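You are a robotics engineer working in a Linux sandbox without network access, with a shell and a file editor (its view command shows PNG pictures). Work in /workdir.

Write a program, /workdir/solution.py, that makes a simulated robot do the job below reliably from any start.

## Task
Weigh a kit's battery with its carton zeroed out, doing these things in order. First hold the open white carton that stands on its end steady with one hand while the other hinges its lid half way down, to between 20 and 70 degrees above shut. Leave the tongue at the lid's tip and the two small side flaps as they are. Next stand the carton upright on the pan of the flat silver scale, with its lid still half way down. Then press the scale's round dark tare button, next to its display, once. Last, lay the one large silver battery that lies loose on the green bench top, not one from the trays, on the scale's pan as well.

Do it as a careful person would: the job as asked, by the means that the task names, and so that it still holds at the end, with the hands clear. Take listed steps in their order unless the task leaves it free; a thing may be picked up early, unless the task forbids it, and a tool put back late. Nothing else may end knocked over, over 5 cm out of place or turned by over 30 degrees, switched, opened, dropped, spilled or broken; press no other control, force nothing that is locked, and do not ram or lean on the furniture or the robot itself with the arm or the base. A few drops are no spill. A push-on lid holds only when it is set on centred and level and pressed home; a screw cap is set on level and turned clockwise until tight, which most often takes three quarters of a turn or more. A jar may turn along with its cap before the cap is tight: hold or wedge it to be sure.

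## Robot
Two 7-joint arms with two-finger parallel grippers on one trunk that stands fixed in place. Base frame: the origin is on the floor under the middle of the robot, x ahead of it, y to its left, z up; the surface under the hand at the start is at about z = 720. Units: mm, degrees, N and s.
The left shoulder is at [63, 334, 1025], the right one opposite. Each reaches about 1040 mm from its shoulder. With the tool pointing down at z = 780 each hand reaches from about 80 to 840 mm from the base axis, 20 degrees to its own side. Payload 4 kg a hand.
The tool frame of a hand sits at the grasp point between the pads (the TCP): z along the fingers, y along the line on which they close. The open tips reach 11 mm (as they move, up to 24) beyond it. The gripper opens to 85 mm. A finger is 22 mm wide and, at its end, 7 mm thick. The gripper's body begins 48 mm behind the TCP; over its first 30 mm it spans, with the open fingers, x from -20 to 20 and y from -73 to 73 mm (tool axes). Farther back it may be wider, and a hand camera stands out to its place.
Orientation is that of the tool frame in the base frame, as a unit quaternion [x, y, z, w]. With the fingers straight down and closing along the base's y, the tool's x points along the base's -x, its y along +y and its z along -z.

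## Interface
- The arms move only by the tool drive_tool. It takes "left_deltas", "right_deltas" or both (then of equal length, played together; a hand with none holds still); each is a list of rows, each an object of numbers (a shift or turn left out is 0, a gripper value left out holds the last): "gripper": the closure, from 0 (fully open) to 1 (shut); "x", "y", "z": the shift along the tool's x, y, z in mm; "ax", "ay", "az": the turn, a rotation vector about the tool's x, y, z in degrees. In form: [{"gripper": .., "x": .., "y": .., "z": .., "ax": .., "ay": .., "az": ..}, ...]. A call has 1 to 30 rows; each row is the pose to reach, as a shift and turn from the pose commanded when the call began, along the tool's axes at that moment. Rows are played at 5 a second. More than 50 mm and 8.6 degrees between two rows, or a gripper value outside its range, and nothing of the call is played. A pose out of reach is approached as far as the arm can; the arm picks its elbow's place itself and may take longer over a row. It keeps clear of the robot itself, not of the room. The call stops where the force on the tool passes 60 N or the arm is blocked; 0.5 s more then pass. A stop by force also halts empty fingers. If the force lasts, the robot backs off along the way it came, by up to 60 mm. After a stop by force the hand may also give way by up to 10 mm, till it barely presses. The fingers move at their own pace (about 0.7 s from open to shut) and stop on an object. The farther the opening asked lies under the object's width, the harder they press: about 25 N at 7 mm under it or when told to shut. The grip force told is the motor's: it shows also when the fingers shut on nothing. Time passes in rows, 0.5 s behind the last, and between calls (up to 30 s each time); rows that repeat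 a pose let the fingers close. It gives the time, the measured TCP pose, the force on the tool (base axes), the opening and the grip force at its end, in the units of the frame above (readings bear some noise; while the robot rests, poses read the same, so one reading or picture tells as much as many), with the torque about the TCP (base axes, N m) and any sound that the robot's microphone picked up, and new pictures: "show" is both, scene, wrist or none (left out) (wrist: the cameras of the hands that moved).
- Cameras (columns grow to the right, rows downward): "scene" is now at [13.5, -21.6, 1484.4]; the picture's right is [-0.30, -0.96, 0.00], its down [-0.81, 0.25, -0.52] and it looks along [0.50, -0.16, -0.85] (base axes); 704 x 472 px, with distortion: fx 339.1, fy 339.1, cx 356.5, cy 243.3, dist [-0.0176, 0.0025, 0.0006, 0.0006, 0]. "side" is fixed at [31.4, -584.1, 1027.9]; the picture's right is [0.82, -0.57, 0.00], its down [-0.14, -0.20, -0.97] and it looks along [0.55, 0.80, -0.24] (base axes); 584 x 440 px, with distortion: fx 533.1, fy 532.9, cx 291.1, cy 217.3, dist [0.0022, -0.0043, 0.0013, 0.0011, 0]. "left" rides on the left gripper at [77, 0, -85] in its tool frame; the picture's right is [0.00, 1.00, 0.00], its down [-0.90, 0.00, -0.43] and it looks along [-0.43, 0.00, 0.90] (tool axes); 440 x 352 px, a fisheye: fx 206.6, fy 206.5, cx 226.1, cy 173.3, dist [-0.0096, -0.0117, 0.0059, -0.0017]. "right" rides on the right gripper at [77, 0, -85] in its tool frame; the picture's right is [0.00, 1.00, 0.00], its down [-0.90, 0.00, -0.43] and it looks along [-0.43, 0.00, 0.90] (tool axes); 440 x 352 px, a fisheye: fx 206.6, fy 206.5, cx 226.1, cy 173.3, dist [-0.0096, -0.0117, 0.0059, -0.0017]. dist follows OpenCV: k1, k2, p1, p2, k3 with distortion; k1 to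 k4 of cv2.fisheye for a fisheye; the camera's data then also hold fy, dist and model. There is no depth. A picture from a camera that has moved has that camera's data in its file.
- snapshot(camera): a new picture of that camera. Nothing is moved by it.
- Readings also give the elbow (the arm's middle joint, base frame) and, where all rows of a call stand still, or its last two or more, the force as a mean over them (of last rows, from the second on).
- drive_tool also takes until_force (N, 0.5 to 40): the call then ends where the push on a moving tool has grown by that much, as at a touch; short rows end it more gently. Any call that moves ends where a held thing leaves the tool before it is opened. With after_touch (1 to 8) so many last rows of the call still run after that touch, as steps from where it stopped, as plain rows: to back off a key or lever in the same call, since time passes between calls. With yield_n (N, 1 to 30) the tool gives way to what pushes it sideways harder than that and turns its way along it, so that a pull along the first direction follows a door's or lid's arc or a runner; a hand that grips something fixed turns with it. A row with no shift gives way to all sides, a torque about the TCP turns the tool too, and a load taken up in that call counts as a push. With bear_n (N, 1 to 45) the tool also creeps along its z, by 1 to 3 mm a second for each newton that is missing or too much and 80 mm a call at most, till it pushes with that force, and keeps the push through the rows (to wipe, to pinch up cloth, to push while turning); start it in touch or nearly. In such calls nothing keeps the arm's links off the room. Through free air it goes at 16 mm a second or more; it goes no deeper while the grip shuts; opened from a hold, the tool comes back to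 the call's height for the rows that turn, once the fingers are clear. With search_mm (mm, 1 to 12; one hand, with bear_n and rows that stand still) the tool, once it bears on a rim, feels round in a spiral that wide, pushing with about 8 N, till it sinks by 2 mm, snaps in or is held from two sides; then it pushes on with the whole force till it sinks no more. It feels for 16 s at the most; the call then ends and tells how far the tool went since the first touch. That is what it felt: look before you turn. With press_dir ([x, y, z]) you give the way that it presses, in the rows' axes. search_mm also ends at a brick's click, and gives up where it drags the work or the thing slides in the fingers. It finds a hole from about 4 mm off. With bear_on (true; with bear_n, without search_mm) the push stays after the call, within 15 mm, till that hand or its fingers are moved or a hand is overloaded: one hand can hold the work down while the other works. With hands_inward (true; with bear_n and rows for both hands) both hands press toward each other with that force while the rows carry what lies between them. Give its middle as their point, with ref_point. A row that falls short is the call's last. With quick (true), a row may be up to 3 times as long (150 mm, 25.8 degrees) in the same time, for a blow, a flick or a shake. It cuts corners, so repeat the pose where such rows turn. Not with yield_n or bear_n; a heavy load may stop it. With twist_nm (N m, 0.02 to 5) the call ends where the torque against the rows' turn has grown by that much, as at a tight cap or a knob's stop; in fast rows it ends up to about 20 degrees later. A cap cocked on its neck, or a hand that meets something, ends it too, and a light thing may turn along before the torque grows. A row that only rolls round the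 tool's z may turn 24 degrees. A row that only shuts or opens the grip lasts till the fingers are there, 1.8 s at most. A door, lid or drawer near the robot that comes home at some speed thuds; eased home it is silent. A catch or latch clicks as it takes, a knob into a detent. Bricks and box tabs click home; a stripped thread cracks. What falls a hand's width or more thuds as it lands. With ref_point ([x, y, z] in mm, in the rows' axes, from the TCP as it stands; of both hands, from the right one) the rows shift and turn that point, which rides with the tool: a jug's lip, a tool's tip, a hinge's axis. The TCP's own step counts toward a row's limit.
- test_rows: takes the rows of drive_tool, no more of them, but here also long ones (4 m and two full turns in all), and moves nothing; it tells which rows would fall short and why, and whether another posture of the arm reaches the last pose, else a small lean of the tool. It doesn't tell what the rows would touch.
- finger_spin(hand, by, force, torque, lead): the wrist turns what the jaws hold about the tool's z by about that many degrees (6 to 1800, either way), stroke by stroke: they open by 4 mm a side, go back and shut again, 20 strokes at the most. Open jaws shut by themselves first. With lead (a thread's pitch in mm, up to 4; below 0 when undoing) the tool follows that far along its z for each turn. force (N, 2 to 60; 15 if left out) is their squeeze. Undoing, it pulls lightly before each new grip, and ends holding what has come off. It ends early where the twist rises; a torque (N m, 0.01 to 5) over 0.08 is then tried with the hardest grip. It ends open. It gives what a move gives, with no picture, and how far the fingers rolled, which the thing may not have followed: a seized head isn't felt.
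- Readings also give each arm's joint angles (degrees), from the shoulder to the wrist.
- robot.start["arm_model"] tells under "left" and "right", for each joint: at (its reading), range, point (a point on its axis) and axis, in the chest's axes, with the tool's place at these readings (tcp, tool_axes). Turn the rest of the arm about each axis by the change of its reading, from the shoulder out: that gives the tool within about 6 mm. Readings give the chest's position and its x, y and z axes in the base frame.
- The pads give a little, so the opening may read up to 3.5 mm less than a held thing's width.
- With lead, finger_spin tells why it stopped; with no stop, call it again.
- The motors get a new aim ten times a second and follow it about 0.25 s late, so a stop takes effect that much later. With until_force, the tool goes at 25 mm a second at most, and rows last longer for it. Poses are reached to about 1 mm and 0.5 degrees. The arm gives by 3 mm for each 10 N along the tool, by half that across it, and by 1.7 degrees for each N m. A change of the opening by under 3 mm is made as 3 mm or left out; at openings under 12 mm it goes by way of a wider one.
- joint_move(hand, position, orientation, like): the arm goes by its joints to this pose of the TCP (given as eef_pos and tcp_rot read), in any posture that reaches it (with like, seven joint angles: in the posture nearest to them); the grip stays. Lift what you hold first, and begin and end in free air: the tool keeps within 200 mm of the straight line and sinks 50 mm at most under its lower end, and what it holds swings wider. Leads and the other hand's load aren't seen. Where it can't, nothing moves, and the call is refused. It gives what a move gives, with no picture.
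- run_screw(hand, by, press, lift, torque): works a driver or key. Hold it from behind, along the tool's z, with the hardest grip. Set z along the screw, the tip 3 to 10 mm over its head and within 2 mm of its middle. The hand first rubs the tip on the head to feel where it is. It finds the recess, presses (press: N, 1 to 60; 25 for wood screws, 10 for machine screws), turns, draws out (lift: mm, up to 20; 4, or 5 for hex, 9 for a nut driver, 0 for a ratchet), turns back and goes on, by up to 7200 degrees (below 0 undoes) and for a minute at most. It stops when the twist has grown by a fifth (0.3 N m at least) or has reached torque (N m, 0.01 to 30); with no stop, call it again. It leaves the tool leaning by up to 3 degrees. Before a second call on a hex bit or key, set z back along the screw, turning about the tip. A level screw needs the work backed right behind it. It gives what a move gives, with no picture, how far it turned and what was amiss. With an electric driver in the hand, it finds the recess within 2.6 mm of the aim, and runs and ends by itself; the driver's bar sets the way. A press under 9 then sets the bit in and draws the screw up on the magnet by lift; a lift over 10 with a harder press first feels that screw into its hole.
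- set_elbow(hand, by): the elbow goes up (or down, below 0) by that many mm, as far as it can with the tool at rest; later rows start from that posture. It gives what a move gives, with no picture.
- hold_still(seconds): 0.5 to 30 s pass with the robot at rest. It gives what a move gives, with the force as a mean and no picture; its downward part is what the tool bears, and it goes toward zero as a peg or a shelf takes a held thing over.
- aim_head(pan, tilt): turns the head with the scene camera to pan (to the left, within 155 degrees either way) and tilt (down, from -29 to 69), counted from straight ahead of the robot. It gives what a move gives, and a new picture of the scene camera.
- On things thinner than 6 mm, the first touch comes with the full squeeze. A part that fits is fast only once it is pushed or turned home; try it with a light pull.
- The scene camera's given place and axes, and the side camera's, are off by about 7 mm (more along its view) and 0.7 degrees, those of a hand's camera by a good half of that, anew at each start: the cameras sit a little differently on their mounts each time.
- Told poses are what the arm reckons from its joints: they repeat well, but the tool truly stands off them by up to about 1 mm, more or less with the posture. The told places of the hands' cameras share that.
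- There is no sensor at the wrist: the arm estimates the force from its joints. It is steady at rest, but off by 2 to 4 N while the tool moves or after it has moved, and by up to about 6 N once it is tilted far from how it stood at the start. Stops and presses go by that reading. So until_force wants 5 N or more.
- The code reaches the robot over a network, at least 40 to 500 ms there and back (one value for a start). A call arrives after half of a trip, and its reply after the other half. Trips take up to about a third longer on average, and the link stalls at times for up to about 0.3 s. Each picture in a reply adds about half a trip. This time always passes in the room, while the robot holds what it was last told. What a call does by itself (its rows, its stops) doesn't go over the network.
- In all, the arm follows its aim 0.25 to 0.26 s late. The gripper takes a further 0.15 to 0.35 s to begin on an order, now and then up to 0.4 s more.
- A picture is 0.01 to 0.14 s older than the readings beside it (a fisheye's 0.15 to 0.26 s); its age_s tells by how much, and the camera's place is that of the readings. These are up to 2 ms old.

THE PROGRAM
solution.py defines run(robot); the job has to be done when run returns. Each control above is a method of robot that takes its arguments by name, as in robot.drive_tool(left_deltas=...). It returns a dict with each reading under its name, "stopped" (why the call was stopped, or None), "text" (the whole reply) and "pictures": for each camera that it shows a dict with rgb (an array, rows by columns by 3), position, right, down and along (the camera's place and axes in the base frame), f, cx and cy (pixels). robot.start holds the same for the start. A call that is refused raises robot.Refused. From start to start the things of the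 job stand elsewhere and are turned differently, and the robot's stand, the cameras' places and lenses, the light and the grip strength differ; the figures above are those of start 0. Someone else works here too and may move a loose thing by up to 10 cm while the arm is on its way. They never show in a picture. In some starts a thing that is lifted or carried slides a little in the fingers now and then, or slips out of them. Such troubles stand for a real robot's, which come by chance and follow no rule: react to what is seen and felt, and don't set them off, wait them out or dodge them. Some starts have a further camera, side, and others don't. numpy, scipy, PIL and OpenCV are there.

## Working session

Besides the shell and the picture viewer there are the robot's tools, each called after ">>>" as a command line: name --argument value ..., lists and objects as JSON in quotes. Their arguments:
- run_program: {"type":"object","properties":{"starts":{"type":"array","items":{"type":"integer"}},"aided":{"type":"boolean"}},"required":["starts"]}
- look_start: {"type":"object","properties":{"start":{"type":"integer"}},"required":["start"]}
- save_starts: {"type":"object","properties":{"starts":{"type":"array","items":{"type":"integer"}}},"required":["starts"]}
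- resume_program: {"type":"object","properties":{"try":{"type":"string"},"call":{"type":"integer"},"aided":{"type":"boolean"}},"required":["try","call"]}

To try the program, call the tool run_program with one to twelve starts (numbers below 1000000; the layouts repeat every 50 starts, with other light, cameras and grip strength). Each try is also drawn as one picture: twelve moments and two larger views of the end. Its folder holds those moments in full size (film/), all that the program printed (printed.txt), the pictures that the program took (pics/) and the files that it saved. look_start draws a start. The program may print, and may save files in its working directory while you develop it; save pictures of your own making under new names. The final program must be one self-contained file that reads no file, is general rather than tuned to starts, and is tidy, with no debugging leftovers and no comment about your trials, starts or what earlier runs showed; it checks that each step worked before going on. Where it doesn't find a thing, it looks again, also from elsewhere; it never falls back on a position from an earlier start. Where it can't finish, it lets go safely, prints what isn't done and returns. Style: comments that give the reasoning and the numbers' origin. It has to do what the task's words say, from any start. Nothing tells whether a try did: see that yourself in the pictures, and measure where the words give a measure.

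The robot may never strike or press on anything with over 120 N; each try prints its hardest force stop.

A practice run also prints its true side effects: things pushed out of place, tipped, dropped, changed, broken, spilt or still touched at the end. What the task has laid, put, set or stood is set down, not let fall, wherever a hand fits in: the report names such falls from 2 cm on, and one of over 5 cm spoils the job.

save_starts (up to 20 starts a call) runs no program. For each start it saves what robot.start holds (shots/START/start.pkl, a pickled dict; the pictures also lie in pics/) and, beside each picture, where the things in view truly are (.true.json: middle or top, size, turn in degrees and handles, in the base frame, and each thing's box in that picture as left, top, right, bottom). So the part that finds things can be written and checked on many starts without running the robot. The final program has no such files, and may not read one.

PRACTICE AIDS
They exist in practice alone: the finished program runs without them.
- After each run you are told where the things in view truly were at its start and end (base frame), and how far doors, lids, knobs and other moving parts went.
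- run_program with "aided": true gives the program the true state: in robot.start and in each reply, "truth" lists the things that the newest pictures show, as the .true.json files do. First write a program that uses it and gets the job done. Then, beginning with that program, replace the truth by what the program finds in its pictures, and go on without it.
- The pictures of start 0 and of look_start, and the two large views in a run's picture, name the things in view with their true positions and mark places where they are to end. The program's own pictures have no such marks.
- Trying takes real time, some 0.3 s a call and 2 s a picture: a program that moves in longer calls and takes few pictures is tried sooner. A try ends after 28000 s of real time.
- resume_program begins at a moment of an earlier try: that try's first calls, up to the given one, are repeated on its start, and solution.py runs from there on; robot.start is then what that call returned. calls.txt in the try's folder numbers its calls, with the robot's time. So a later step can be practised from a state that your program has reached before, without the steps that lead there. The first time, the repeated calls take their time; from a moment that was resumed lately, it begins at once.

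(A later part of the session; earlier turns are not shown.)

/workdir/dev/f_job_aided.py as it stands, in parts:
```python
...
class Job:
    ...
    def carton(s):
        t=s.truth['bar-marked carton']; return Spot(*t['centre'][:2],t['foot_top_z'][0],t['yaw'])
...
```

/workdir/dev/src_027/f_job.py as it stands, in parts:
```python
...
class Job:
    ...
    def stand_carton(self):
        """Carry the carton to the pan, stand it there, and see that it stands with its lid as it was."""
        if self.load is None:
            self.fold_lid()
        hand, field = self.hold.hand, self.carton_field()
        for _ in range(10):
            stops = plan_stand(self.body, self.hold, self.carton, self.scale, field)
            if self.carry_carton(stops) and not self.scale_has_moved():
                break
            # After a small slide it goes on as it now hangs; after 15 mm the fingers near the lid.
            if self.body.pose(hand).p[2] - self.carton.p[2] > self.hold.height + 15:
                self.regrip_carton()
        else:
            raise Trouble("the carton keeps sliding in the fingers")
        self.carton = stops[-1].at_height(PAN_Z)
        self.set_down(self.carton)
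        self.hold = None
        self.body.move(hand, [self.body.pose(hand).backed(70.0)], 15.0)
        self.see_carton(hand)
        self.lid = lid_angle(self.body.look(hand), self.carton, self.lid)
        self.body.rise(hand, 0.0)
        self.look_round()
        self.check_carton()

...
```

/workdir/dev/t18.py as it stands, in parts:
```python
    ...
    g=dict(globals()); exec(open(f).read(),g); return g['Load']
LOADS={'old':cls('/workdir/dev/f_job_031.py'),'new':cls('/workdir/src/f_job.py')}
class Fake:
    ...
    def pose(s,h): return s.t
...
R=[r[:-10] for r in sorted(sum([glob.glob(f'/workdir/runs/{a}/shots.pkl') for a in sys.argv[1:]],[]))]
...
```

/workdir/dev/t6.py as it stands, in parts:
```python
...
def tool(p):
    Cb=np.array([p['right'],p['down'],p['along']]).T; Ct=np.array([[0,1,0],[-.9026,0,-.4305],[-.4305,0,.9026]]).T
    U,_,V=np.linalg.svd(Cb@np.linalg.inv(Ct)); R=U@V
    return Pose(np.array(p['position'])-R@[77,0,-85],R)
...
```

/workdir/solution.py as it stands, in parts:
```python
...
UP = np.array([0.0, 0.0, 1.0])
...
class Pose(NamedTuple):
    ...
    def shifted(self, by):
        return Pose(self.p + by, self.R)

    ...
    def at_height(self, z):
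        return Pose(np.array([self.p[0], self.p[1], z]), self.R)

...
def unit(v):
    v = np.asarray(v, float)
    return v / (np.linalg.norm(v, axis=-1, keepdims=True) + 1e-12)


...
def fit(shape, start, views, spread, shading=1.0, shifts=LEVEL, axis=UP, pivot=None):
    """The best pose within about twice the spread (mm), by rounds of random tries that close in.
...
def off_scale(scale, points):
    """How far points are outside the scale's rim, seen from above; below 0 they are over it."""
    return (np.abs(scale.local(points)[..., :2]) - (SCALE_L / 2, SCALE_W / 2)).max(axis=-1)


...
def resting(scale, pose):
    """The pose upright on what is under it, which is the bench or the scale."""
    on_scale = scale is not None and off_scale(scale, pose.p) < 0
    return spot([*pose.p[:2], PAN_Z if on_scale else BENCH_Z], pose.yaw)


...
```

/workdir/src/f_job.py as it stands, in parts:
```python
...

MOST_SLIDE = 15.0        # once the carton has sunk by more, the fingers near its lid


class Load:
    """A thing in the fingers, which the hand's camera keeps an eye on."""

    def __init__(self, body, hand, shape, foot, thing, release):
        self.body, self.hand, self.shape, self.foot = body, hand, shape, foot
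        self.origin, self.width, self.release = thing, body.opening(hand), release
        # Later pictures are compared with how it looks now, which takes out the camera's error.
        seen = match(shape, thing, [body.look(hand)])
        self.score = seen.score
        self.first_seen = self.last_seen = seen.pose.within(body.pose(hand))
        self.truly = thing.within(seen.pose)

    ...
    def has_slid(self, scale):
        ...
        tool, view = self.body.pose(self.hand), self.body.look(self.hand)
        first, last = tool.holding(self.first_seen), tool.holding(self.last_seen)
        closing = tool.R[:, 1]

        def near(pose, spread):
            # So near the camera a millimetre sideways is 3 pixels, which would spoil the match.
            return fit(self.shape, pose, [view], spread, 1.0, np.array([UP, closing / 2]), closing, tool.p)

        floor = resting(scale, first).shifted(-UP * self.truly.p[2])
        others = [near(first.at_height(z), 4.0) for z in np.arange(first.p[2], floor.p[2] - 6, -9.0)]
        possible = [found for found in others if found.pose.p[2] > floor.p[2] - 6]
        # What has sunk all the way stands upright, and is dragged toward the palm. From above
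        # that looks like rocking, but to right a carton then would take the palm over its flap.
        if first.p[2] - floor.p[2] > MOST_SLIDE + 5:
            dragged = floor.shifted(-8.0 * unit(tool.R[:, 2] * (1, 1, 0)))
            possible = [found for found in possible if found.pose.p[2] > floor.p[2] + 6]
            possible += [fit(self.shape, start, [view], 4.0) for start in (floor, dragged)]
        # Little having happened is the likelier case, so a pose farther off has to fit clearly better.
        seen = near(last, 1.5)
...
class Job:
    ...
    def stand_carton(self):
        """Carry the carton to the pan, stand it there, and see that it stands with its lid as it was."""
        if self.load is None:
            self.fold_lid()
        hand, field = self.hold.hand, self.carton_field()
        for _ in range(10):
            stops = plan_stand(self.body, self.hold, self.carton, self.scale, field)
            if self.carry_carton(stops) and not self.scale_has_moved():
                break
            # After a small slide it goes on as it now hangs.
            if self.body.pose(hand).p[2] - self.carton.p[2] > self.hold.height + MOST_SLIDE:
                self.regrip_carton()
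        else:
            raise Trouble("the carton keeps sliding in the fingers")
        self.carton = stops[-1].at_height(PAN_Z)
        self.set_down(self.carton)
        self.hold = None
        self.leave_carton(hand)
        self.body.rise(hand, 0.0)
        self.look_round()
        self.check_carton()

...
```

```bash
cd /workdir; python - <<'E'
p='src/f_job.py'; s=open(p).read()
a=s.index("        floor = resting(scale, first).shifted(")
b=s.index("        self.score = seen.score\n        # Half of its room")
new='''        # It cannot sink through what is under it, and its height is seen to 6 mm.
        floor, over_bench = resting(scale, first).shifted(-UP * self.truly.p[2]), off_scale(scale, first.p) > 0
        lowest = floor.p[2] + (6 if over_bench else -6)
        hanging = [near(first.at_height(z), 4.0) for z in np.arange(first.p[2], lowest, -9.0)]
        others = [found for found in hanging if found.pose.p[2] > lowest]
        # What has sunk to the bench stands upright, and is dragged toward the palm. From above
        # that looks like rocking, but to right a carton then would take the palm over its flap.
        if over_bench:
            ahead = unit(tool.R[:, 2] * (1, 1, 0))
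            others += [fit(self.shape, floor.shifted(-drag * ahead), [view], 4.0) for drag in (0, 8)]
        # Little having happened is the likelier case, so a pose farther off has to fit clearly better.
        seen = near(last, 1.5)
        best = max(others, key=lambda found: found.score, default=seen)
        seen = best if best.score > seen.score + 0.12 else seen
'''
new=new.replace('''        floor, over_bench = resting(scale, first).shifted(-UP * self.truly.p[2]), off_scale(scale, first.p) > 0
''','''        floor = resting(scale, first).shifted(-UP * self.truly.p[2])
        over_bench = off_scale(scale, first.p) > 0
''')
s=s[:a]+new+s[b:]
s=s.replace('''MOST_SLIDE = 15.0        # once the carton has sunk by more, the fingers near its lid


class Load:''','class Load:')
old='''            # After a small slide it goes on as it now hangs.
            if self.body.pose(hand).p[2] - self.carton.p[2] > self.hold.height + MOST_SLIDE:
'''
new='''            # After a small slide it goes on as it now hangs; after 15 mm the fingers near the lid.
            if self.body.pose(hand).p[2] - self.carton.p[2] > self.hold.height + 15:
'''
assert old in s; s=s.replace(old,new)
open(p,'w').write(s)
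E
./mk.sh; python dev/lint.py | tail -3; md5sum solution.py; diff dev/solution_027.py solution.py; timeout 500 python dev/t18.py '031*' 030_start206 | tail -16
```

```text
unused def run
1965 lines 95941 chars
65b3043270bf753cf6c0715380852f1d  solution.py
1076,1077c1076,1078
<         # The pads reach about 19 mm to each side of the TCP and are to lie on the card.
<         short = 2.0 if self.side == 90 else 13.0
---
>         # The pads reach about 19 mm to each side of the TCP and are to lie on the card, while
>         # the palm stays some 15 mm off the lid and flap, even when the carton has sunk.
>         short = 2.0 if self.side == 90 else 17.0
1485,1487c1486,1497
<         # It cannot sink through what is under it. Little having happened is the likelier
<         # case, so a pose farther off has to fit clearly better.
<         floor = resting(scale, first).p[2] - 6
---
>         # It cannot sink through what is under it, and its height is seen to 6 mm.
>         floor = resting(scale, first).shifted(-UP * self.truly.p[2])
>         over_bench = off_scale(scale, first.p) > 0
>         lowest = floor.p[2] + (6 if over_bench else -6)
>         hanging = [near(first.at_height(z), 4.0) for z in np.arange(first.p[2], lowest, -9.0)]
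>         others = [found for found in hanging if found.pose.p[2] > lowest]
>         # What has sunk to the bench stands upright, and is dragged toward the palm. From above
>         # that looks like rocking, but to right a carton then would take the palm over its flap.
>         if over_bench:
>             ahead = unit(tool.R[:, 2] * (1, 1, 0))
>             others += [fit(self.shape, floor.shifted(-drag * ahead), [view], 4.0) for drag in (0, 8)]
>         # Little having happened is the likelier case, so a pose farther off has to fit clearly better.
1489,1491c1499
<         others = [near(first.at_height(z), 4.0) for z in np.arange(first.p[2], floor, -9.0)]
<         possible = [found for found in others if found.pose.p[2] > floor]
<         best = max(possible, key=lambda found: found.score, default=seen)
---
>         best = max(others, key=lambda found: found.score, default=seen)
1656,1659c1664,1665
<         # Look before each stretch; at 42 mm the fingertips are about to pass the carton's edge.
<         for short, step in ((75.0, 35.0), (42.0, 12.0), (0.0, 12.0)):
<             self.see_carton(hold.hand)
<             self.body.move(hold.hand, [hold.poses(self.carton)[-1].backed(short)], step)
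---
>         self.see_carton(hold.hand)
>         self.body.move(hold.hand, [hold.poses(self.carton)[-1].backed(75.0)])
1662a1669,1673
>         """Come in along the fingers, so that the palm never goes down over the carton's top, and grip."""
>         # Look before each stretch; at 42 mm the fingertips are about to pass the carton's edge.
>         for short in (42.0, 0.0):
>             self.see_carton(hold.hand)
>             self.body.move(hold.hand, [hold.poses(self.carton)[-1].backed(short)], 12.0)
1731a1743,1748
>     def leave_carton(self, hand):
>         """Draw the open hand off the carton, and see how it stands and how far its lid has crept up."""
>         self.body.move(hand, [self.body.pose(hand).backed(70.0)], 15.0)
>         self.see_carton(hand)
>         self.lid = lid_angle(self.body.look(hand), self.carton, self.lid)
> 
1735,1736c1752
<         self.see_carton(self.hold.hand)
<         self.body.move(self.hold.hand, [self.hold.poses(self.carton)[-1]], 10.0, 4.0)
---
>         self.leave_carton(self.hold.hand)
1756,1758c1772
<         self.body.move(hand, [self.body.pose(hand).backed(70.0)], 15.0)
<         self.see_carton(hand)
<         self.lid = lid_angle(self.body.look(hand), self.carton, self.lid)
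---
>         self.leave_carton(hand)
79 looks; slides 12 12
/030_start206 #15 z720 | 1 xy11 dz1 t0 0.69 | 1 xy11 dz0 t0 0.71
/030_start206 #23 z720 | 1 xy11 dz2 t0 0.61 | 1 xy11 dz0 t0 0.66
/030_start206 #31 z720 | 1 xy17 dz20 t4 0.35 | 1 xy12 dz0 t0 0.60
/030_start206 #51 z720 | 1 xy7 dz3 t0 0.68 | 1 xy9 dz0 t0 0.72
/030_start206 #56 z745 | 1 xy13 dz2 t5 0.68 | 1 xy13 dz2 t5 0.68
s/031_start10 #15 z720 | 1 xy21 dz42 t18 0.31 | 1 xy5 dz0 t0 0.52
s/031_start17 #15 z720 | 1 xy6 dz3 t0 0.57 | 1 xy3 dz0 t0 0.67
/031_start206 #15 z720 | 1 xy10 dz2 t0 0.69 | 1 xy11 dz0 t0 0.72
/031_start206 #25 z720 | 1 xy10 dz3 t0 0.63 | 1 xy11 dz0 t0 0.70
s/031_start24 #15 z720 | 1 xy2 dz1 t0 0.73 | 1 xy2 dz0 t0 0.73
s/031_start24 #25 z720 | 1 xy3 dz1 t0 0.68 | 1 xy3 dz0 t0 0.68
s/031_start24 #35 z720 | 1 xy3 dz0 t0 0.71 | 1 xy3 dz0 t0 0.71
```

>>> run_program --starts '[306,312,318,323,328,331,337,340,342,344,347,354]'

```text
start 306: the program ran to its end; ended at 280 s after 191 calls; force stops 0; side effects: none; picture: runs/032_start306/film.png
truly, at the start (base frame, mm): bar-marked carton middle [399.0, -27.0, 769.0], turned -14.0 degrees; bar-marked carton lid middle [403.0, -12.0, 827.0], turned to 118.0 degrees (shut 0.0, open 150.0); packing scale pan top [618.0, 130.0, 738.0], turned -90.0 degrees; packing scale tare button middle [514.0, 75.0, 739.0], slid to -0.0 (shut 0.0, open 2.0); large battery middle [436.0, -130.0, 724.0], turned 11.0 degrees; kit tub lid middle [560.0, -335.0, 826.0], turned 90.0 degrees; bar-marked carton plain-side flap middle [431.0, -33.0, 824.0], turned to 100.0 degrees (shut 0.0, open 120.0); sealed kit carton middle [530.0, 350.0, 731.0], turned 170.0 degrees; bar-marked carton tongue middle [404.0, -5.0, 841.0], turned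 to 106.0 degrees (shut 18.0, open 108.0); clear kit tub middle [560.0, -335.0, 770.0], turned 90.0 degrees; packing scale middle [600.0, 130.0, 729.0], turned -90.0 degrees; bar-marked carton seam-side flap middle [368.0, -17.0, 824.0], turned to 100.0 degrees (shut 0.0, open 120.0); ink pad middle [580.0, -150.0, 728.0], turned 90.0 degrees; rubber stamp middle [530.0, -30.0, 759.0], turned 95.0 degrees; sealed kit carton middle [520.0, 480.0, 731.0], turned -175.0 degrees; black parts bag middle [718.0, 431.0, 742.0]
truly, at the end (base frame, mm): bar-marked carton middle [642.0, 176.0, 787.0], turned 1.0 degrees; bar-marked carton lid middle [642.0, 181.0, 843.0], turned to 48.5 degrees (shut 0.0, open 150.0); packing scale pan top [618.0, 130.0, 738.0], turned -90.0 degrees; packing scale tare button middle [514.0, 75.0, 739.0], slid to -0.0 (shut 0.0, open 2.0); large battery middle [606.0, 92.0, 742.0], turned 15.0 degrees; kit tub lid middle [560.0, -335.0, 826.0], turned 90.0 degrees; sealed kit carton middle [530.0, 350.0, 731.0], turned 170.0 degrees; bar-marked carton seam-side flap middle [610.0, 177.0, 842.0], turned to 99.0 degrees (shut 0.0, open 120.0); clear kit tub middle [560.0, -335.0, 770.0], turned 90.0 degrees; bar-marked carton tongue middle [643.0, 170.0, 855.0], turned to 106.2 degrees (shut 18.0, open 108.0); sealed kit carton middle [520.0, 480.0, 731.0], turned -175.0 degrees; ink pad middle [580.0, -150.0, 728.0], turned 90.0 degrees; rubber stamp middle [530.0, -30.0, 759.0], turned 95.0 degrees; packing scale middle [600.0, 130.0, 729.0], turned -90.0 degrees; tester power switch middle [355.0, 647.0, 768.0], slid to -0.0 (shut 0.0, open 12.0); black parts bag middle [718.0, 431.0, 742.0]
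truly, parts that move: bar-marked carton lid turns from 0 (shut) to 150 (open) degrees: 118 at the start, 46 to 118 on the way, 48.5 at the end; packing scale tare button slides from 0 (shut) to 2 (open) mm: -0 at the start, -0 to -0 on the way, -0 at the end; bar-marked carton plain-side flap turns from 0 (shut) to 120 (open) degrees: 100 at the start, 99.1 to 100 on the way, 99.1 at the end; bar-marked carton tongue turns from 18 (shut) to 108 (open) degrees: 106 at the start, 106 to 106.2 on the way, 106.2 at the end; bar-marked carton seam-side flap turns from 0 (shut) to 120 (open) degrees: 100 at the start, 99 to 100 on the way, 99 at the end; tester power switch slides from 0 (shut) to 12 (open) mm: -0 at the start, -0 to -0 on the way, -0 at the end; test key slides from 0 (shut) to 4 (open) mm: -0 at the start, -0 to -0 on the way, -0 at the end; ring-marked carton seam-side flap turns from 0 (shut) to 120 (open) degrees: 92 at the start, 92 to 92 on the way, 92 at the end
Trouble: the battery is not where it was.
Done: the carton stands on the pan with its lid at about 48 degrees, the scale is tared and the battery lies on the pan.

start 312: the program ran to its end; ended at 201 s after 165 calls; force stops 0; side effects: none; picture: runs/032_start312/film.png
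truly, at the start (base frame, mm): bar-marked carton middle [402.0, 68.0, 769.0], turned 12.0 degrees; bar-marked carton lid middle [399.0, 83.0, 827.0], turned to 118.0 degrees (shut 0.0, open 150.0); packing scale pan top [618.0, 130.0, 738.0], turned -90.0 degrees; packing scale tare button middle [514.0, 75.0, 739.0], slid to -0.0 (shut 0.0, open 2.0); large battery middle [413.0, -144.0, 724.0], turned 170.0 degrees; bar-marked carton tongue middle [397.0, 90.0, 841.0], turned to 106.0 degrees (shut 18.0, open 108.0); bar-marked carton plain-side flap middle [433.0, 76.0, 824.0], turned to 100.0 degrees (shut 0.0, open 120.0); rubber stamp middle [530.0, -30.0, 759.0], turned 95.0 degrees; kit tub lid middle [560.0, -335.0, 826.0], turned 90.0 degrees; ink pad middle [580.0, -150.0, 728.0], turned 90.0 degrees; bar-marked carton seam-side flap middle [370.0, 63.0, 824.0], turned to 100.0 degrees (shut 0.0, open 120.0); clear kit tub middle [560.0, -335.0, 770.0], turned 90.0 degrees; sealed kit carton middle [530.0, 350.0, 731.0], turned 170.0 degrees; packing scale middle [600.0, 130.0, 729.0], turned -90.0 degrees; parts scoop middle [720.0, -15.0, 741.0], turned -175.0 degrees; lot card middle [750.0, -150.0, 720.0], turned 99.0 degrees
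truly, at the end (base frame, mm): bar-marked carton middle [644.0, 163.0, 787.0], turned -34.0 degrees; bar-marked carton lid middle [646.0, 167.0, 843.0], turned to 46.9 degrees (shut 0.0, open 150.0); packing scale pan top [618.0, 130.0, 738.0], turned -90.0 degrees; packing scale tare button middle [514.0, 75.0, 739.0], slid to -0.0 (shut 0.0, open 2.0); large battery middle [606.0, 81.0, 742.0], turned 0.0 degrees; kit tub lid middle [560.0, -335.0, 826.0], turned 90.0 degrees; sealed kit carton middle [530.0, 350.0, 731.0], turned 170.0 degrees; clear kit tub middle [560.0, -335.0, 770.0], turned 90.0 degrees; bar-marked carton seam-side flap middle [619.0, 183.0, 842.0], turned to 99.3 degrees (shut 0.0, open 120.0); bar-marked carton tongue middle [640.0, 158.0, 855.0], turned to 106.1 degrees (shut 18.0, open 108.0); sealed kit carton middle [520.0, 480.0, 731.0], turned -175.0 degrees; ink pad middle [580.0, -150.0, 728.0], turned 90.0 degrees; rubber stamp middle [530.0, -30.0, 759.0], turned 95.0 degrees; bar-marked carton plain-side flap middle [672.0, 147.0, 842.0], turned to 99.3 degrees (shut 0.0, open 120.0); packing scale middle [600.0, 130.0, 729.0], turned -90.0 degrees; tester power switch middle [355.0, 647.0, 768.0], slid to -0.0 (shut 0.0, open 12.0)
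truly, parts that move: bar-marked carton lid turns from 0 (shut) to 150 (open) degrees: 118 at the start, 45.1 to 118 on the way, 46.9 at the end; packing scale tare button slides from 0 (shut) to 2 (open) mm: -0 at the start, -0 to -0 on the way, -0 at the end; bar-marked carton tongue turns from 18 (shut) to 108 (open) degrees: 106 at the start, 106 to 106.1 on the way, 106.1 at the end; bar-marked carton plain-side flap turns from 0 (shut) to 120 (open) degrees: 100 at the start, 99.3 to 100 on the way, 99.3 at the end; bar-marked carton seam-side flap turns from 0 (shut) to 120 (open) degrees: 100 at the start, 99.3 to 100 on the way, 99.3 at the end; tester power switch slides from 0 (shut) to 12 (open) mm: -0 at the start, -0 to -0 on the way, -0 at the end; test key slides from 0 (shut) to 4 (open) mm: -0 at the start, -0 to -0 on the way, -0 at the end; add key slides from 0 (shut) to 4 (open) mm: -0 at the start, -0 to -0 on the way, -0 at the end
Done: the carton stands on the pan with its lid at about 40 degrees, the scale is tared and the battery lies on the pan.

start 318: the program ran to its end; ended at 315 s after 180 calls; force stops 0; side effects: none; picture: runs/032_start318/film.png
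truly, at the start (base frame, mm): bar-marked carton middle [440.0, 62.0, 769.0], turned 1.0 degrees; bar-marked carton lid middle [440.0, 78.0, 827.0], turned to 118.0 degrees (shut 0.0, open 150.0); packing scale pan top [618.0, 80.0, 738.0], turned -90.0 degrees; packing scale tare button middle [514.0, 25.0, 739.0], slid to -0.0 (shut 0.0, open 2.0); large battery middle [233.0, -220.0, 724.0], turned 31.0 degrees; bar-marked carton tongue middle [440.0, 85.0, 841.0], turned to 106.0 degrees (shut 18.0, open 108.0); bar-marked carton plain-side flap middle [472.0, 64.0, 824.0], turned to 100.0 degrees (shut 0.0, open 120.0); bar-marked carton seam-side flap middle [408.0, 64.0, 824.0], turned to 100.0 degrees (shut 0.0, open 120.0); rubber stamp middle [530.0, -80.0, 759.0], turned 95.0 degrees; sealed kit carton middle [530.0, 300.0, 731.0], turned 170.0 degrees; ink pad middle [580.0, -200.0, 728.0], turned 90.0 degrees; kit tub lid middle [560.0, -385.0, 826.0], turned 90.0 degrees; packing scale middle [600.0, 80.0, 729.0], turned -90.0 degrees; sealed kit carton middle [520.0, 430.0, 731.0], turned -175.0 degrees; parts scoop middle [720.0, -65.0, 741.0], turned -175.0 degrees; clear kit tub middle [560.0, -385.0, 770.0], turned 90.0 degrees
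truly, at the end (base frame, mm): bar-marked carton middle [642.0, 124.0, 787.0], turned 1.0 degrees; bar-marked carton lid middle [642.0, 128.0, 843.0], turned to 46.5 degrees (shut 0.0, open 150.0); packing scale pan top [618.0, 80.0, 738.0], turned -90.0 degrees; packing scale tare button middle [514.0, 25.0, 739.0], slid to -0.0 (shut 0.0, open 2.0); large battery middle [576.0, 65.0, 742.0], turned 91.0 degrees; kit tub lid middle [560.0, -385.0, 826.0], turned 90.0 degrees; sealed kit carton middle [530.0, 300.0, 731.0], turned 170.0 degrees; sealed kit carton middle [520.0, 430.0, 731.0], turned -175.0 degrees; rubber stamp middle [530.0, -80.0, 759.0], turned 95.0 degrees; clear kit tub middle [560.0, -385.0, 770.0], turned 90.0 degrees; bar-marked carton seam-side flap middle [610.0, 125.0, 842.0], turned to 99.1 degrees (shut 0.0, open 120.0); ink pad middle [580.0, -200.0, 728.0], turned 90.0 degrees; bar-marked carton tongue middle [642.0, 117.0, 855.0], turned to 106.2 degrees (shut 18.0, open 108.0); tester power switch middle [355.0, 597.0, 768.0], slid to -0.0 (shut 0.0, open 12.0); test key middle [354.0, 652.0, 765.0], slid to -0.0 (shut 0.0, open 4.0); black parts bag middle [718.0, 381.0, 742.0]
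truly, parts that move: bar-marked carton lid turns from 0 (shut) to 150 (open) degrees: 118 at the start, 44.4 to 118 on the way, 46.5 at the end; packing scale tare button slides from 0 (shut) to 2 (open) mm: -0 at the start, -0 to -0 on the way, -0 at the end; bar-marked carton tongue turns from 18 (shut) to 108 (open) degrees: 106 at the start, 106 to 106.2 on the way, 106.2 at the end; bar-marked carton plain-side flap turns from 0 (shut) to 120 (open) degrees: 100 at the start, 99.1 to 100 on the way, 99.1 at the end; bar-marked carton seam-side flap turns from 0 (shut) to 120 (open) degrees: 100 at the start, 99.1 to 100 on the way, 99.1 at the end; tester power switch slides from 0 (shut) to 12 (open) mm: -0 at the start, -0 to -0 on the way, -0 at the end; test key slides from 0 (shut) to 4 (open) mm: -0 at the start, -0 to -0 on the way, -0 at the end; add key slides from 0 (shut) to 4 (open) mm: -0 at the start, -0 to -0 on the way, -0 at the end
Done: the carton stands on the pan with its lid at about 44 degrees, the scale is tared and the battery lies on the pan.

start 323: the program ran to its end; ended at 239 s after 169 calls; force stops 0; side effects: none; picture: runs/032_start323/film.png
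truly, at the start (base frame, mm): bar-marked carton middle [420.0, 109.0, 769.0], turned 159.0 degrees; bar-marked carton lid middle [414.0, 94.0, 827.0], turned to 118.0 degrees (shut 0.0, open 150.0); packing scale pan top [618.0, 180.0, 738.0], turned -90.0 degrees; packing scale tare button middle [514.0, 125.0, 739.0], slid to -0.0 (shut 0.0, open 2.0); large battery middle [273.0, 10.0, 724.0], turned 5.0 degrees; sealed kit carton middle [530.0, 400.0, 731.0], turned 170.0 degrees; bar-marked carton tongue middle [412.0, 88.0, 841.0], turned to 106.0 degrees (shut 18.0, open 108.0); bar-marked carton seam-side flap middle [449.0, 96.0, 824.0], turned to 100.0 degrees (shut 0.0, open 120.0); kit tub lid middle [560.0, -285.0, 826.0], turned 90.0 degrees; bar-marked carton plain-side flap middle [389.0, 118.0, 824.0], turned to 100.0 degrees (shut 0.0, open 120.0); sealed kit carton middle [520.0, 530.0, 731.0], turned -175.0 degrees; packing scale middle [600.0, 180.0, 729.0], turned -90.0 degrees; rubber stamp middle [530.0, 20.0, 759.0], turned 95.0 degrees; clear kit tub middle [560.0, -285.0, 770.0], turned 90.0 degrees; black parts bag middle [718.0, 481.0, 742.0]; ink pad middle [580.0, -100.0, 728.0], turned 90.0 degrees
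truly, at the end (base frame, mm): bar-marked carton middle [661.0, 204.0, 787.0], turned -96.0 degrees; bar-marked carton lid middle [665.0, 204.0, 843.0], turned to 46.6 degrees (shut 0.0, open 150.0); packing scale pan top [618.0, 180.0, 738.0], turned -90.0 degrees; packing scale tare button middle [514.0, 125.0, 739.0], slid to -0.0 (shut 0.0, open 2.0); large battery middle [606.0, 130.0, 742.0], turned 0.0 degrees; kit tub lid middle [560.0, -285.0, 826.0], turned 90.0 degrees; clear kit tub middle [560.0, -285.0, 770.0], turned 90.0 degrees; sealed kit carton middle [530.0, 400.0, 731.0], turned 170.0 degrees; bar-marked carton tongue middle [654.0, 205.0, 855.0], turned to 106.2 degrees (shut 18.0, open 108.0); bar-marked carton seam-side flap middle [666.0, 236.0, 842.0], turned to 99.1 degrees (shut 0.0, open 120.0); bar-marked carton plain-side flap middle [660.0, 172.0, 842.0], turned to 99.1 degrees (shut 0.0, open 120.0); sealed kit carton middle [520.0, 530.0, 731.0], turned -175.0 degrees; ink pad middle [580.0, -100.0, 728.0], turned 90.0 degrees; packing scale middle [600.0, 180.0, 729.0], turned -90.0 degrees; rubber stamp middle [530.0, 20.0, 759.0], turned 95.0 degrees; tape dispenser middle [740.0, -290.0, 756.0], turned 114.0 degrees
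truly, parts that move: bar-marked carton lid turns from 0 (shut) to 150 (open) degrees: 118 at the start, 44.4 to 118 on the way, 46.6 at the end; packing scale tare button slides from 0 (shut) to 2 (open) mm: -0 at the start, -0 to -0 on the way, -0 at the end; bar-marked carton tongue turns from 18 (shut) to 108 (open) degrees: 106 at the start, 106 to 106.2 on the way, 106.2 at the end; bar-marked carton seam-side flap turns from 0 (shut) to 120 (open) degrees: 100 at the start, 99.1 to 100 on the way, 99.1 at the end; bar-marked carton plain-side flap turns from 0 (shut) to 120 (open) degrees: 100 at the start, 99.1 to 100 on the way, 99.1 at the end; tester power switch slides from 0 (shut) to 12 (open) mm: -0 at the start, -0 to -0 on the way, -0 at the end; test key slides from 0 (shut) to 4 (open) mm: -0 at the start, -0 to -0 on the way, -0 at the end
Done: the carton stands on the pan with its lid at about 44 degrees, the scale is tared and the battery lies on the pan.

start 328: the program ran to its end; ended at 291 s after 189 calls; force stops 0; side effects: none; picture: runs/032_start328/film.png
truly, at the start (base frame, mm): bar-marked carton middle [394.0, 46.0, 769.0], turned 26.0 degrees; bar-marked carton lid middle [387.0, 60.0, 827.0], turned to 118.0 degrees (shut 0.0, open 150.0); packing scale pan top [618.0, 130.0, 738.0], turned -90.0 degrees; packing scale tare button middle [514.0, 75.0, 739.0], slid to -0.0 (shut 0.0, open 2.0); large battery middle [451.0, -163.0, 724.0], turned 54.0 degrees; bar-marked carton plain-side flap middle [422.0, 62.0, 824.0], turned to 100.0 degrees (shut 0.0, open 120.0); bar-marked carton tongue middle [384.0, 67.0, 841.0], turned to 106.0 degrees (shut 18.0, open 108.0); bar-marked carton seam-side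 flap middle [364.0, 34.0, 824.0], turned to 100.0 degrees (shut 0.0, open 120.0); sealed kit carton middle [530.0, 350.0, 731.0], turned 170.0 degrees; packing scale middle [600.0, 130.0, 729.0], turned -90.0 degrees; rubber stamp middle [530.0, -30.0, 759.0], turned 95.0 degrees; kit tub lid middle [560.0, -335.0, 826.0], turned 90.0 degrees; ink pad middle [580.0, -150.0, 728.0], turned 90.0 degrees; sealed kit carton middle [520.0, 480.0, 731.0], turned -175.0 degrees; clear kit tub middle [560.0, -335.0, 770.0], turned 90.0 degrees; black parts bag middle [718.0, 431.0, 742.0]
truly, at the end (base frame, mm): bar-marked carton middle [656.0, 153.0, 787.0], turned 101.0 degrees; bar-marked carton lid middle [652.0, 152.0, 844.0], turned to 50.1 degrees (shut 0.0, open 150.0); packing scale pan top [618.0, 130.0, 738.0], turned -90.0 degrees; packing scale tare button middle [514.0, 75.0, 739.0], slid to -0.0 (shut 0.0, open 2.0); large battery middle [603.0, 85.0, 742.0], turned -15.0 degrees; kit tub lid middle [560.0, -335.0, 826.0], turned 90.0 degrees; sealed kit carton middle [530.0, 350.0, 731.0], turned 170.0 degrees; clear kit tub middle [560.0, -335.0, 770.0], turned 90.0 degrees; bar-marked carton plain-side flap middle [648.0, 184.0, 842.0], turned to 99.0 degrees (shut 0.0, open 120.0); sealed kit carton middle [520.0, 480.0, 731.0], turned -175.0 degrees; bar-marked carton tongue middle [662.0, 154.0, 856.0], turned to 106.2 degrees (shut 18.0, open 108.0); ink pad middle [580.0, -150.0, 728.0], turned 90.0 degrees; rubber stamp middle [530.0, -30.0, 759.0], turned 95.0 degrees; bar-marked carton seam-side flap middle [660.0, 121.0, 842.0], turned to 99.0 degrees (shut 0.0, open 120.0); packing scale middle [600.0, 130.0, 729.0], turned -90.0 degrees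; tester power switch middle [355.0, 647.0, 768.0], slid to -0.0 (shut 0.0, open 12.0)
truly, parts that move: bar-marked carton lid turns from 0 (shut) to 150 (open) degrees: 118 at the start, 47.9 to 118 on the way, 50.1 at the end; packing scale tare button slides from 0 (shut) to 2 (open) mm: -0 at the start, -0 to -0 on the way, -0 at the end; bar-marked carton plain-side flap turns from 0 (shut) to 120 (open) degrees: 100 at the start, 99 to 100 on the way, 99 at the end; bar-marked carton tongue turns from 18 (shut) to 108 (open) degrees: 106 at the start, 106 to 106.2 on the way, 106.2 at the end; bar-marked carton seam-side flap turns from 0 (shut) to 120 (open) degrees: 100 at the start, 99 to 100 on the way, 99 at the end; tester power switch slides from 0 (shut) to 12 (open) mm: -0 at the start, -0 to -0 on the way, -0 at the end; test key slides from 0 (shut) to 4 (open) mm: -0 at the start, -0 to -0 on the way, -0 at the end
Done: the carton stands on the pan with its lid at about 50 degrees, the scale is tared and the battery lies on the pan.

start 331: the program ran to its end; ended at 463 s after 230 calls; force stops 0; side effects: none; picture: runs/032_start331/film.png
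truly, at the start (base frame, mm): bar-marked carton middle [442.0, 45.0, 769.0], turned -161.0 degrees; bar-marked carton lid middle [447.0, 30.0, 827.0], turned to 118.0 degrees (shut 0.0, open 150.0); packing scale pan top [618.0, 130.0, 738.0], turned -90.0 degrees; packing scale tare button middle [514.0, 75.0, 739.0], slid to -0.0 (shut 0.0, open 2.0); large battery middle [389.0, -174.0, 724.0], turned -98.0 degrees; bar-marked carton tongue middle [449.0, 23.0, 841.0], turned to 106.0 degrees (shut 18.0, open 108.0); bar-marked carton plain-side flap middle [412.0, 33.0, 824.0], turned to 100.0 degrees (shut 0.0, open 120.0); rubber stamp middle [530.0, -30.0, 759.0], turned 95.0 degrees; sealed kit carton middle [530.0, 350.0, 731.0], turned 170.0 degrees; kit tub lid middle [560.0, -335.0, 826.0], turned 90.0 degrees; ink pad middle [580.0, -150.0, 728.0], turned 90.0 degrees; sealed kit carton middle [520.0, 480.0, 731.0], turned -175.0 degrees; packing scale middle [600.0, 130.0, 729.0], turned -90.0 degrees; clear kit tub middle [560.0, -335.0, 770.0], turned 90.0 degrees; black parts bag middle [718.0, 431.0, 742.0]; parts scoop middle [720.0, -15.0, 741.0], turned -175.0 degrees
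truly, at the end (base frame, mm): bar-marked carton middle [643.0, 161.0, 787.0], turned -147.0 degrees; bar-marked carton lid middle [645.0, 157.0, 843.0], turned to 47.4 degrees (shut 0.0, open 150.0); packing scale pan top [618.0, 130.0, 738.0], turned -90.0 degrees; packing scale tare button middle [514.0, 75.0, 739.0], slid to -0.0 (shut 0.0, open 2.0); large battery middle [568.0, 110.0, 742.0], turned 90.0 degrees; bar-marked carton tongue middle [640.0, 166.0, 855.0], turned to 106.2 degrees (shut 18.0, open 108.0); bar-marked carton plain-side flap middle [617.0, 142.0, 842.0], turned to 99.0 degrees (shut 0.0, open 120.0); kit tub lid middle [560.0, -335.0, 826.0], turned 90.0 degrees; sealed kit carton middle [530.0, 350.0, 731.0], turned 170.0 degrees; ink pad middle [580.0, -150.0, 728.0], turned 90.0 degrees; clear kit tub middle [560.0, -335.0, 770.0], turned 90.0 degrees; rubber stamp middle [530.0, -30.0, 759.0], turned 95.0 degrees; packing scale middle [600.0, 130.0, 729.0], turned -90.0 degrees; sealed kit carton middle [520.0, 480.0, 731.0], turned -175.0 degrees; black parts bag middle [718.0, 431.0, 742.0]; lot card middle [750.0, -150.0, 720.0], turned 99.0 degrees
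truly, parts that move: bar-marked carton lid turns from 0 (shut) to 150 (open) degrees: 118 at the start, 45 to 118 on the way, 47.4 at the end; packing scale tare button slides from 0 (shut) to 2 (open) mm: -0 at the start, -0 to -0 on the way, -0 at the end; bar-marked carton tongue turns from 18 (shut) to 108 (open) degrees: 106 at the start, 106 to 106.2 on the way, 106.2 at the end; bar-marked carton plain-side flap turns from 0 (shut) to 120 (open) degrees: 100 at the start, 99 to 100 on the way, 99 at the end; tester power switch slides from 0 (shut) to 12 (open) mm: -0 at the start, -0 to -0 on the way, -0 at the end; test key slides from 0 (shut) to 4 (open) mm: -0 at the start, -0 to -0 on the way, -0 at the end; bar-marked carton seam-side flap turns from 0 (shut) to 120 (open) degrees: 100 at the start, 99.1 to 100 on the way, 99.1 at the end; add key slides from 0 (shut) to 4 (open) mm: -0 at the start, -0 to -0 on the way, -0 at the end
Trouble: the battery slipped out of the fingers.
Trouble: the battery is not where it was.
Done: the carton stands on the pan with its lid at about 45 degrees, the scale is tared and the battery lies on the pan.

start 337: the program ran to its end; ended at 390 s after 231 calls; force stops 0; side effects: none; picture: runs/032_start337/film.png
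truly, at the start (base frame, mm): bar-marked carton middle [471.0, 76.0, 769.0], turned 33.0 degrees; bar-marked carton lid middle [463.0, 89.0, 827.0], turned to 118.0 degrees (shut 0.0, open 150.0); packing scale pan top [668.0, 180.0, 738.0], turned -90.0 degrees; packing scale tare button middle [564.0, 125.0, 739.0], slid to -0.0 (shut 0.0, open 2.0); large battery middle [273.0, -200.0, 724.0], turned -82.0 degrees; bar-marked carton seam-side flap middle [443.0, 60.0, 824.0], turned to 100.0 degrees (shut 0.0, open 120.0); bar-marked carton tongue middle [459.0, 95.0, 841.0], turned to 106.0 degrees (shut 18.0, open 108.0); sealed kit carton middle [580.0, 400.0, 731.0], turned 170.0 degrees; bar-marked carton plain-side flap middle [497.0, 95.0, 824.0], turned to 100.0 degrees (shut 0.0, open 120.0); kit tub lid middle [610.0, -285.0, 826.0], turned 90.0 degrees; sealed kit carton middle [570.0, 530.0, 731.0], turned -175.0 degrees; rubber stamp middle [580.0, 20.0, 759.0], turned 95.0 degrees; clear kit tub middle [610.0, -285.0, 770.0], turned 90.0 degrees; packing scale middle [650.0, 180.0, 729.0], turned -90.0 degrees; ink pad middle [630.0, -100.0, 728.0], turned 90.0 degrees; black parts bag middle [768.0, 481.0, 742.0]
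truly, at the end (base frame, mm): bar-marked carton middle [696.0, 213.0, 787.0], turned 34.0 degrees; bar-marked carton lid middle [693.0, 216.0, 843.0], turned to 48.8 degrees (shut 0.0, open 150.0); packing scale pan top [668.0, 180.0, 738.0], turned -90.0 degrees; packing scale tare button middle [564.0, 125.0, 739.0], slid to -0.0 (shut 0.0, open 2.0); large battery middle [627.0, 167.0, 742.0], turned 90.0 degrees; kit tub lid middle [610.0, -285.0, 826.0], turned 90.0 degrees; bar-marked carton tongue middle [699.0, 207.0, 855.0], turned to 106.1 degrees (shut 18.0, open 108.0); bar-marked carton plain-side flap middle [721.0, 232.0, 842.0], turned to 99.2 degrees (shut 0.0, open 120.0); clear kit tub middle [610.0, -285.0, 770.0], turned 90.0 degrees; sealed kit carton middle [580.0, 400.0, 731.0], turned 170.0 degrees; ink pad middle [630.0, -100.0, 728.0], turned 90.0 degrees; packing scale middle [650.0, 180.0, 729.0], turned -90.0 degrees; rubber stamp middle [580.0, 20.0, 759.0], turned 95.0 degrees; sealed kit carton middle [570.0, 530.0, 731.0], turned -175.0 degrees; tape dispenser middle [790.0, -290.0, 756.0], turned 114.0 degrees; lot card middle [800.0, -100.0, 720.0], turned 99.0 degrees
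truly, parts that move: bar-marked carton lid turns from 0 (shut) to 150 (open) degrees: 118 at the start, 47 to 118 on the way, 48.8 at the end; packing scale tare button slides from 0 (shut) to 2 (open) mm: -0 at the start, -0 to -0 on the way, -0 at the end; bar-marked carton seam-side flap turns from 0 (shut) to 120 (open) degrees: 100 at the start, 99.2 to 100 on the way, 99.2 at the end; bar-marked carton tongue turns from 18 (shut) to 108 (open) degrees: 106 at the start, 106 to 106.1 on the way, 106.1 at the end; bar-marked carton plain-side flap turns from 0 (shut) to 120 (open) degrees: 100 at the start, 99.2 to 100 on the way, 99.2 at the end; tester power switch slides from 0 (shut) to 12 (open) mm: -0 at the start, -0 to -0 on the way, -0 at the end; test key slides from 0 (shut) to 4 (open) mm: -0 at the start, -0 to -0 on the way, -0 at the end
Trouble: the battery is not where it was.
Trouble: the battery slipped out of the fingers.
Done: the carton stands on the pan with its lid at about 47 degrees, the scale is tared and the battery lies on the pan.

start 340: the program ran to its end; ended at 281 s after 159 calls; force stops 0; side effects: none; picture: runs/032_start340/film.png
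truly, at the start (base frame, mm): bar-marked carton middle [480.0, -8.0, 769.0], turned -169.0 degrees; bar-marked carton lid middle [483.0, -23.0, 827.0], turned to 118.0 degrees (shut 0.0, open 150.0); packing scale pan top [718.0, 130.0, 738.0], turned -90.0 degrees; packing scale tare button middle [614.0, 75.0, 739.0], slid to -0.0 (shut 0.0, open 2.0); large battery middle [376.0, -123.0, 724.0], turned 80.0 degrees; bar-marked carton tongue middle [484.0, -30.0, 841.0], turned to 106.0 degrees (shut 18.0, open 108.0); bar-marked carton plain-side flap middle [449.0, -16.0, 824.0], turned to 100.0 degrees (shut 0.0, open 120.0); bar-marked carton seam-side flap middle [512.0, -4.0, 824.0], turned to 100.0 degrees (shut 0.0, open 120.0); sealed kit carton middle [630.0, 350.0, 731.0], turned 170.0 degrees; kit tub lid middle [660.0, -335.0, 826.0], turned 90.0 degrees; packing scale middle [700.0, 130.0, 729.0], turned -90.0 degrees; rubber stamp middle [630.0, -30.0, 759.0], turned 95.0 degrees; clear kit tub middle [660.0, -335.0, 770.0], turned 90.0 degrees; sealed kit carton middle [620.0, 480.0, 731.0], turned -175.0 degrees; ink pad middle [680.0, -150.0, 728.0], turned 90.0 degrees
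truly, at the end (base frame, mm): bar-marked carton middle [745.0, 160.0, 787.0], turned -138.0 degrees; bar-marked carton lid middle [748.0, 157.0, 843.0], turned to 45.2 degrees (shut 0.0, open 150.0); packing scale pan top [718.0, 130.0, 738.0], turned -90.0 degrees; packing scale tare button middle [614.0, 75.0, 739.0], slid to -0.0 (shut 0.0, open 2.0); large battery middle [673.0, 110.0, 742.0], turned 90.0 degrees; kit tub lid middle [660.0, -335.0, 826.0], turned 90.0 degrees; sealed kit carton middle [630.0, 350.0, 731.0], turned 170.0 degrees; clear kit tub middle [660.0, -335.0, 770.0], turned 90.0 degrees; sealed kit carton middle [620.0, 480.0, 731.0], turned -175.0 degrees; rubber stamp middle [630.0, -30.0, 759.0], turned 95.0 degrees; tester power switch middle [455.0, 647.0, 768.0], slid to -0.0 (shut 0.0, open 12.0); bar-marked carton tongue middle [740.0, 165.0, 854.0], turned to 106.2 degrees (shut 18.0, open 108.0); bar-marked carton plain-side flap middle [723.0, 137.0, 842.0], turned to 99.0 degrees (shut 0.0, open 120.0); ink pad middle [680.0, -150.0, 728.0], turned 90.0 degrees; bar-marked carton seam-side flap middle [770.0, 180.0, 842.0], turned to 99.0 degrees (shut 0.0, open 120.0); test key middle [454.0, 702.0, 765.0], slid to -0.0 (shut 0.0, open 4.0)
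truly, parts that move: bar-marked carton lid turns from 0 (shut) to 150 (open) degrees: 118 at the start, 42.6 to 118 on the way, 45.2 at the end; packing scale tare button slides from 0 (shut) to 2 (open) mm: -0 at the start, -0 to -0 on the way, -0 at the end; bar-marked carton tongue turns from 18 (shut) to 108 (open) degrees: 106 at the start, 106 to 106.2 on the way, 106.2 at the end; bar-marked carton plain-side flap turns from 0 (shut) to 120 (open) degrees: 100 at the start, 99 to 100 on the way, 99 at the end; bar-marked carton seam-side flap turns from 0 (shut) to 120 (open) degrees: 100 at the start, 99 to 100 on the way, 99 at the end; tester power switch slides from 0 (shut) to 12 (open) mm: -0 at the start, -0 to -0 on the way, -0 at the end; test key slides from 0 (shut) to 4 (open) mm: -0 at the start, -0 to -0 on the way, -0 at the end
Done: the carton stands on the pan with its lid at about 45 degrees, the scale is tared and the battery lies on the pan.

start 342: the program ran to its end; ended at 254 s after 178 calls; force stops 0; side effects: none; picture: runs/032_start342/film.png
truly, at the start (base frame, mm): bar-marked carton middle [440.0, 124.0, 769.0], turned -78.0 degrees; bar-marked carton lid middle [455.0, 127.0, 827.0], turned to 118.0 degrees (shut 0.0, open 150.0); packing scale pan top [668.0, 180.0, 738.0], turned -90.0 degrees; packing scale tare button middle [564.0, 125.0, 739.0], slid to -0.0 (shut 0.0, open 2.0); large battery middle [280.0, 38.0, 724.0], turned 34.0 degrees; sealed kit carton middle [570.0, 530.0, 731.0], turned -175.0 degrees; sealed kit carton middle [580.0, 400.0, 731.0], turned 170.0 degrees; bar-marked carton plain-side flap middle [448.0, 93.0, 824.0], turned to 100.0 degrees (shut 0.0, open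 120.0); bar-marked carton tongue middle [462.0, 129.0, 841.0], turned to 106.0 degrees (shut 18.0, open 108.0); bar-marked carton seam-side flap middle [435.0, 156.0, 824.0], turned to 100.0 degrees (shut 0.0, open 120.0); tester power switch middle [405.0, 697.0, 768.0], slid to -0.0 (shut 0.0, open 12.0); black parts bag middle [768.0, 481.0, 742.0]; test key middle [404.0, 752.0, 765.0], slid to -0.0 (shut 0.0, open 4.0); small screwdriver middle [755.0, 656.0, 727.0], turned -7.0 degrees; rubber stamp middle [580.0, 20.0, 759.0], turned 95.0 degrees; small screwdriver middle [750.0, 673.0, 740.0], turned 146.0 degrees
truly, at the end (base frame, mm): bar-marked carton middle [711.0, 201.0, 787.0], turned -93.0 degrees; bar-marked carton lid middle [716.0, 201.0, 844.0], turned to 51.6 degrees (shut 0.0, open 150.0); packing scale pan top [668.0, 180.0, 738.0], turned -90.0 degrees; packing scale tare button middle [564.0, 125.0, 739.0], slid to -0.0 (shut 0.0, open 2.0); large battery middle [662.0, 138.0, 742.0], turned -16.0 degrees; kit tub lid middle [610.0, -285.0, 826.0], turned 90.0 degrees; clear kit tub middle [610.0, -285.0, 770.0], turned 90.0 degrees; sealed kit carton middle [580.0, 400.0, 731.0], turned 170.0 degrees; bar-marked carton tongue middle [706.0, 201.0, 856.0], turned to 106.1 degrees (shut 18.0, open 108.0); sealed kit carton middle [570.0, 530.0, 731.0], turned -175.0 degrees; ink pad middle [630.0, -100.0, 728.0], turned 90.0 degrees; packing scale middle [650.0, 180.0, 729.0], turned -90.0 degrees; rubber stamp middle [580.0, 20.0, 759.0], turned 95.0 degrees; tester power switch middle [405.0, 697.0, 768.0], slid to -0.0 (shut 0.0, open 12.0)
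truly, parts that move: bar-marked carton lid turns from 0 (shut) to 150 (open) degrees: 118 at the start, 50.1 to 118 on the way, 51.6 at the end; packing scale tare button slides from 0 (shut) to 2 (open) mm: -0 at the start, -0 to -0 on the way, -0 at the end; bar-marked carton plain-side flap turns from 0 (shut) to 120 (open) degrees: 100 at the start, 99.3 to 100 on the way, 99.3 at the end; bar-marked carton tongue turns from 18 (shut) to 108 (open) degrees: 106 at the start, 106 to 106.1 on the way, 106.1 at the end; bar-marked carton seam-side flap turns from 0 (shut) to 120 (open) degrees: 100 at the start, 99.3 to 100 on the way, 99.3 at the end; tester power switch slides from 0 (shut) to 12 (open) mm: -0 at the start, -0 to -0 on the way, -0 at the end; test key slides from 0 (shut) to 4 (open) mm: -0 at the start, -0 to -0 on the way, -0 at the end
Trouble: the battery is not where it was.
Done: the carton stands on the pan with its lid at about 52 degrees, the scale is tared and the battery lies on the pan.

start 344: the program ran to its end; ended at 227 s after 160 calls; force stops 0; side effects: none; picture: runs/032_start344/film.png
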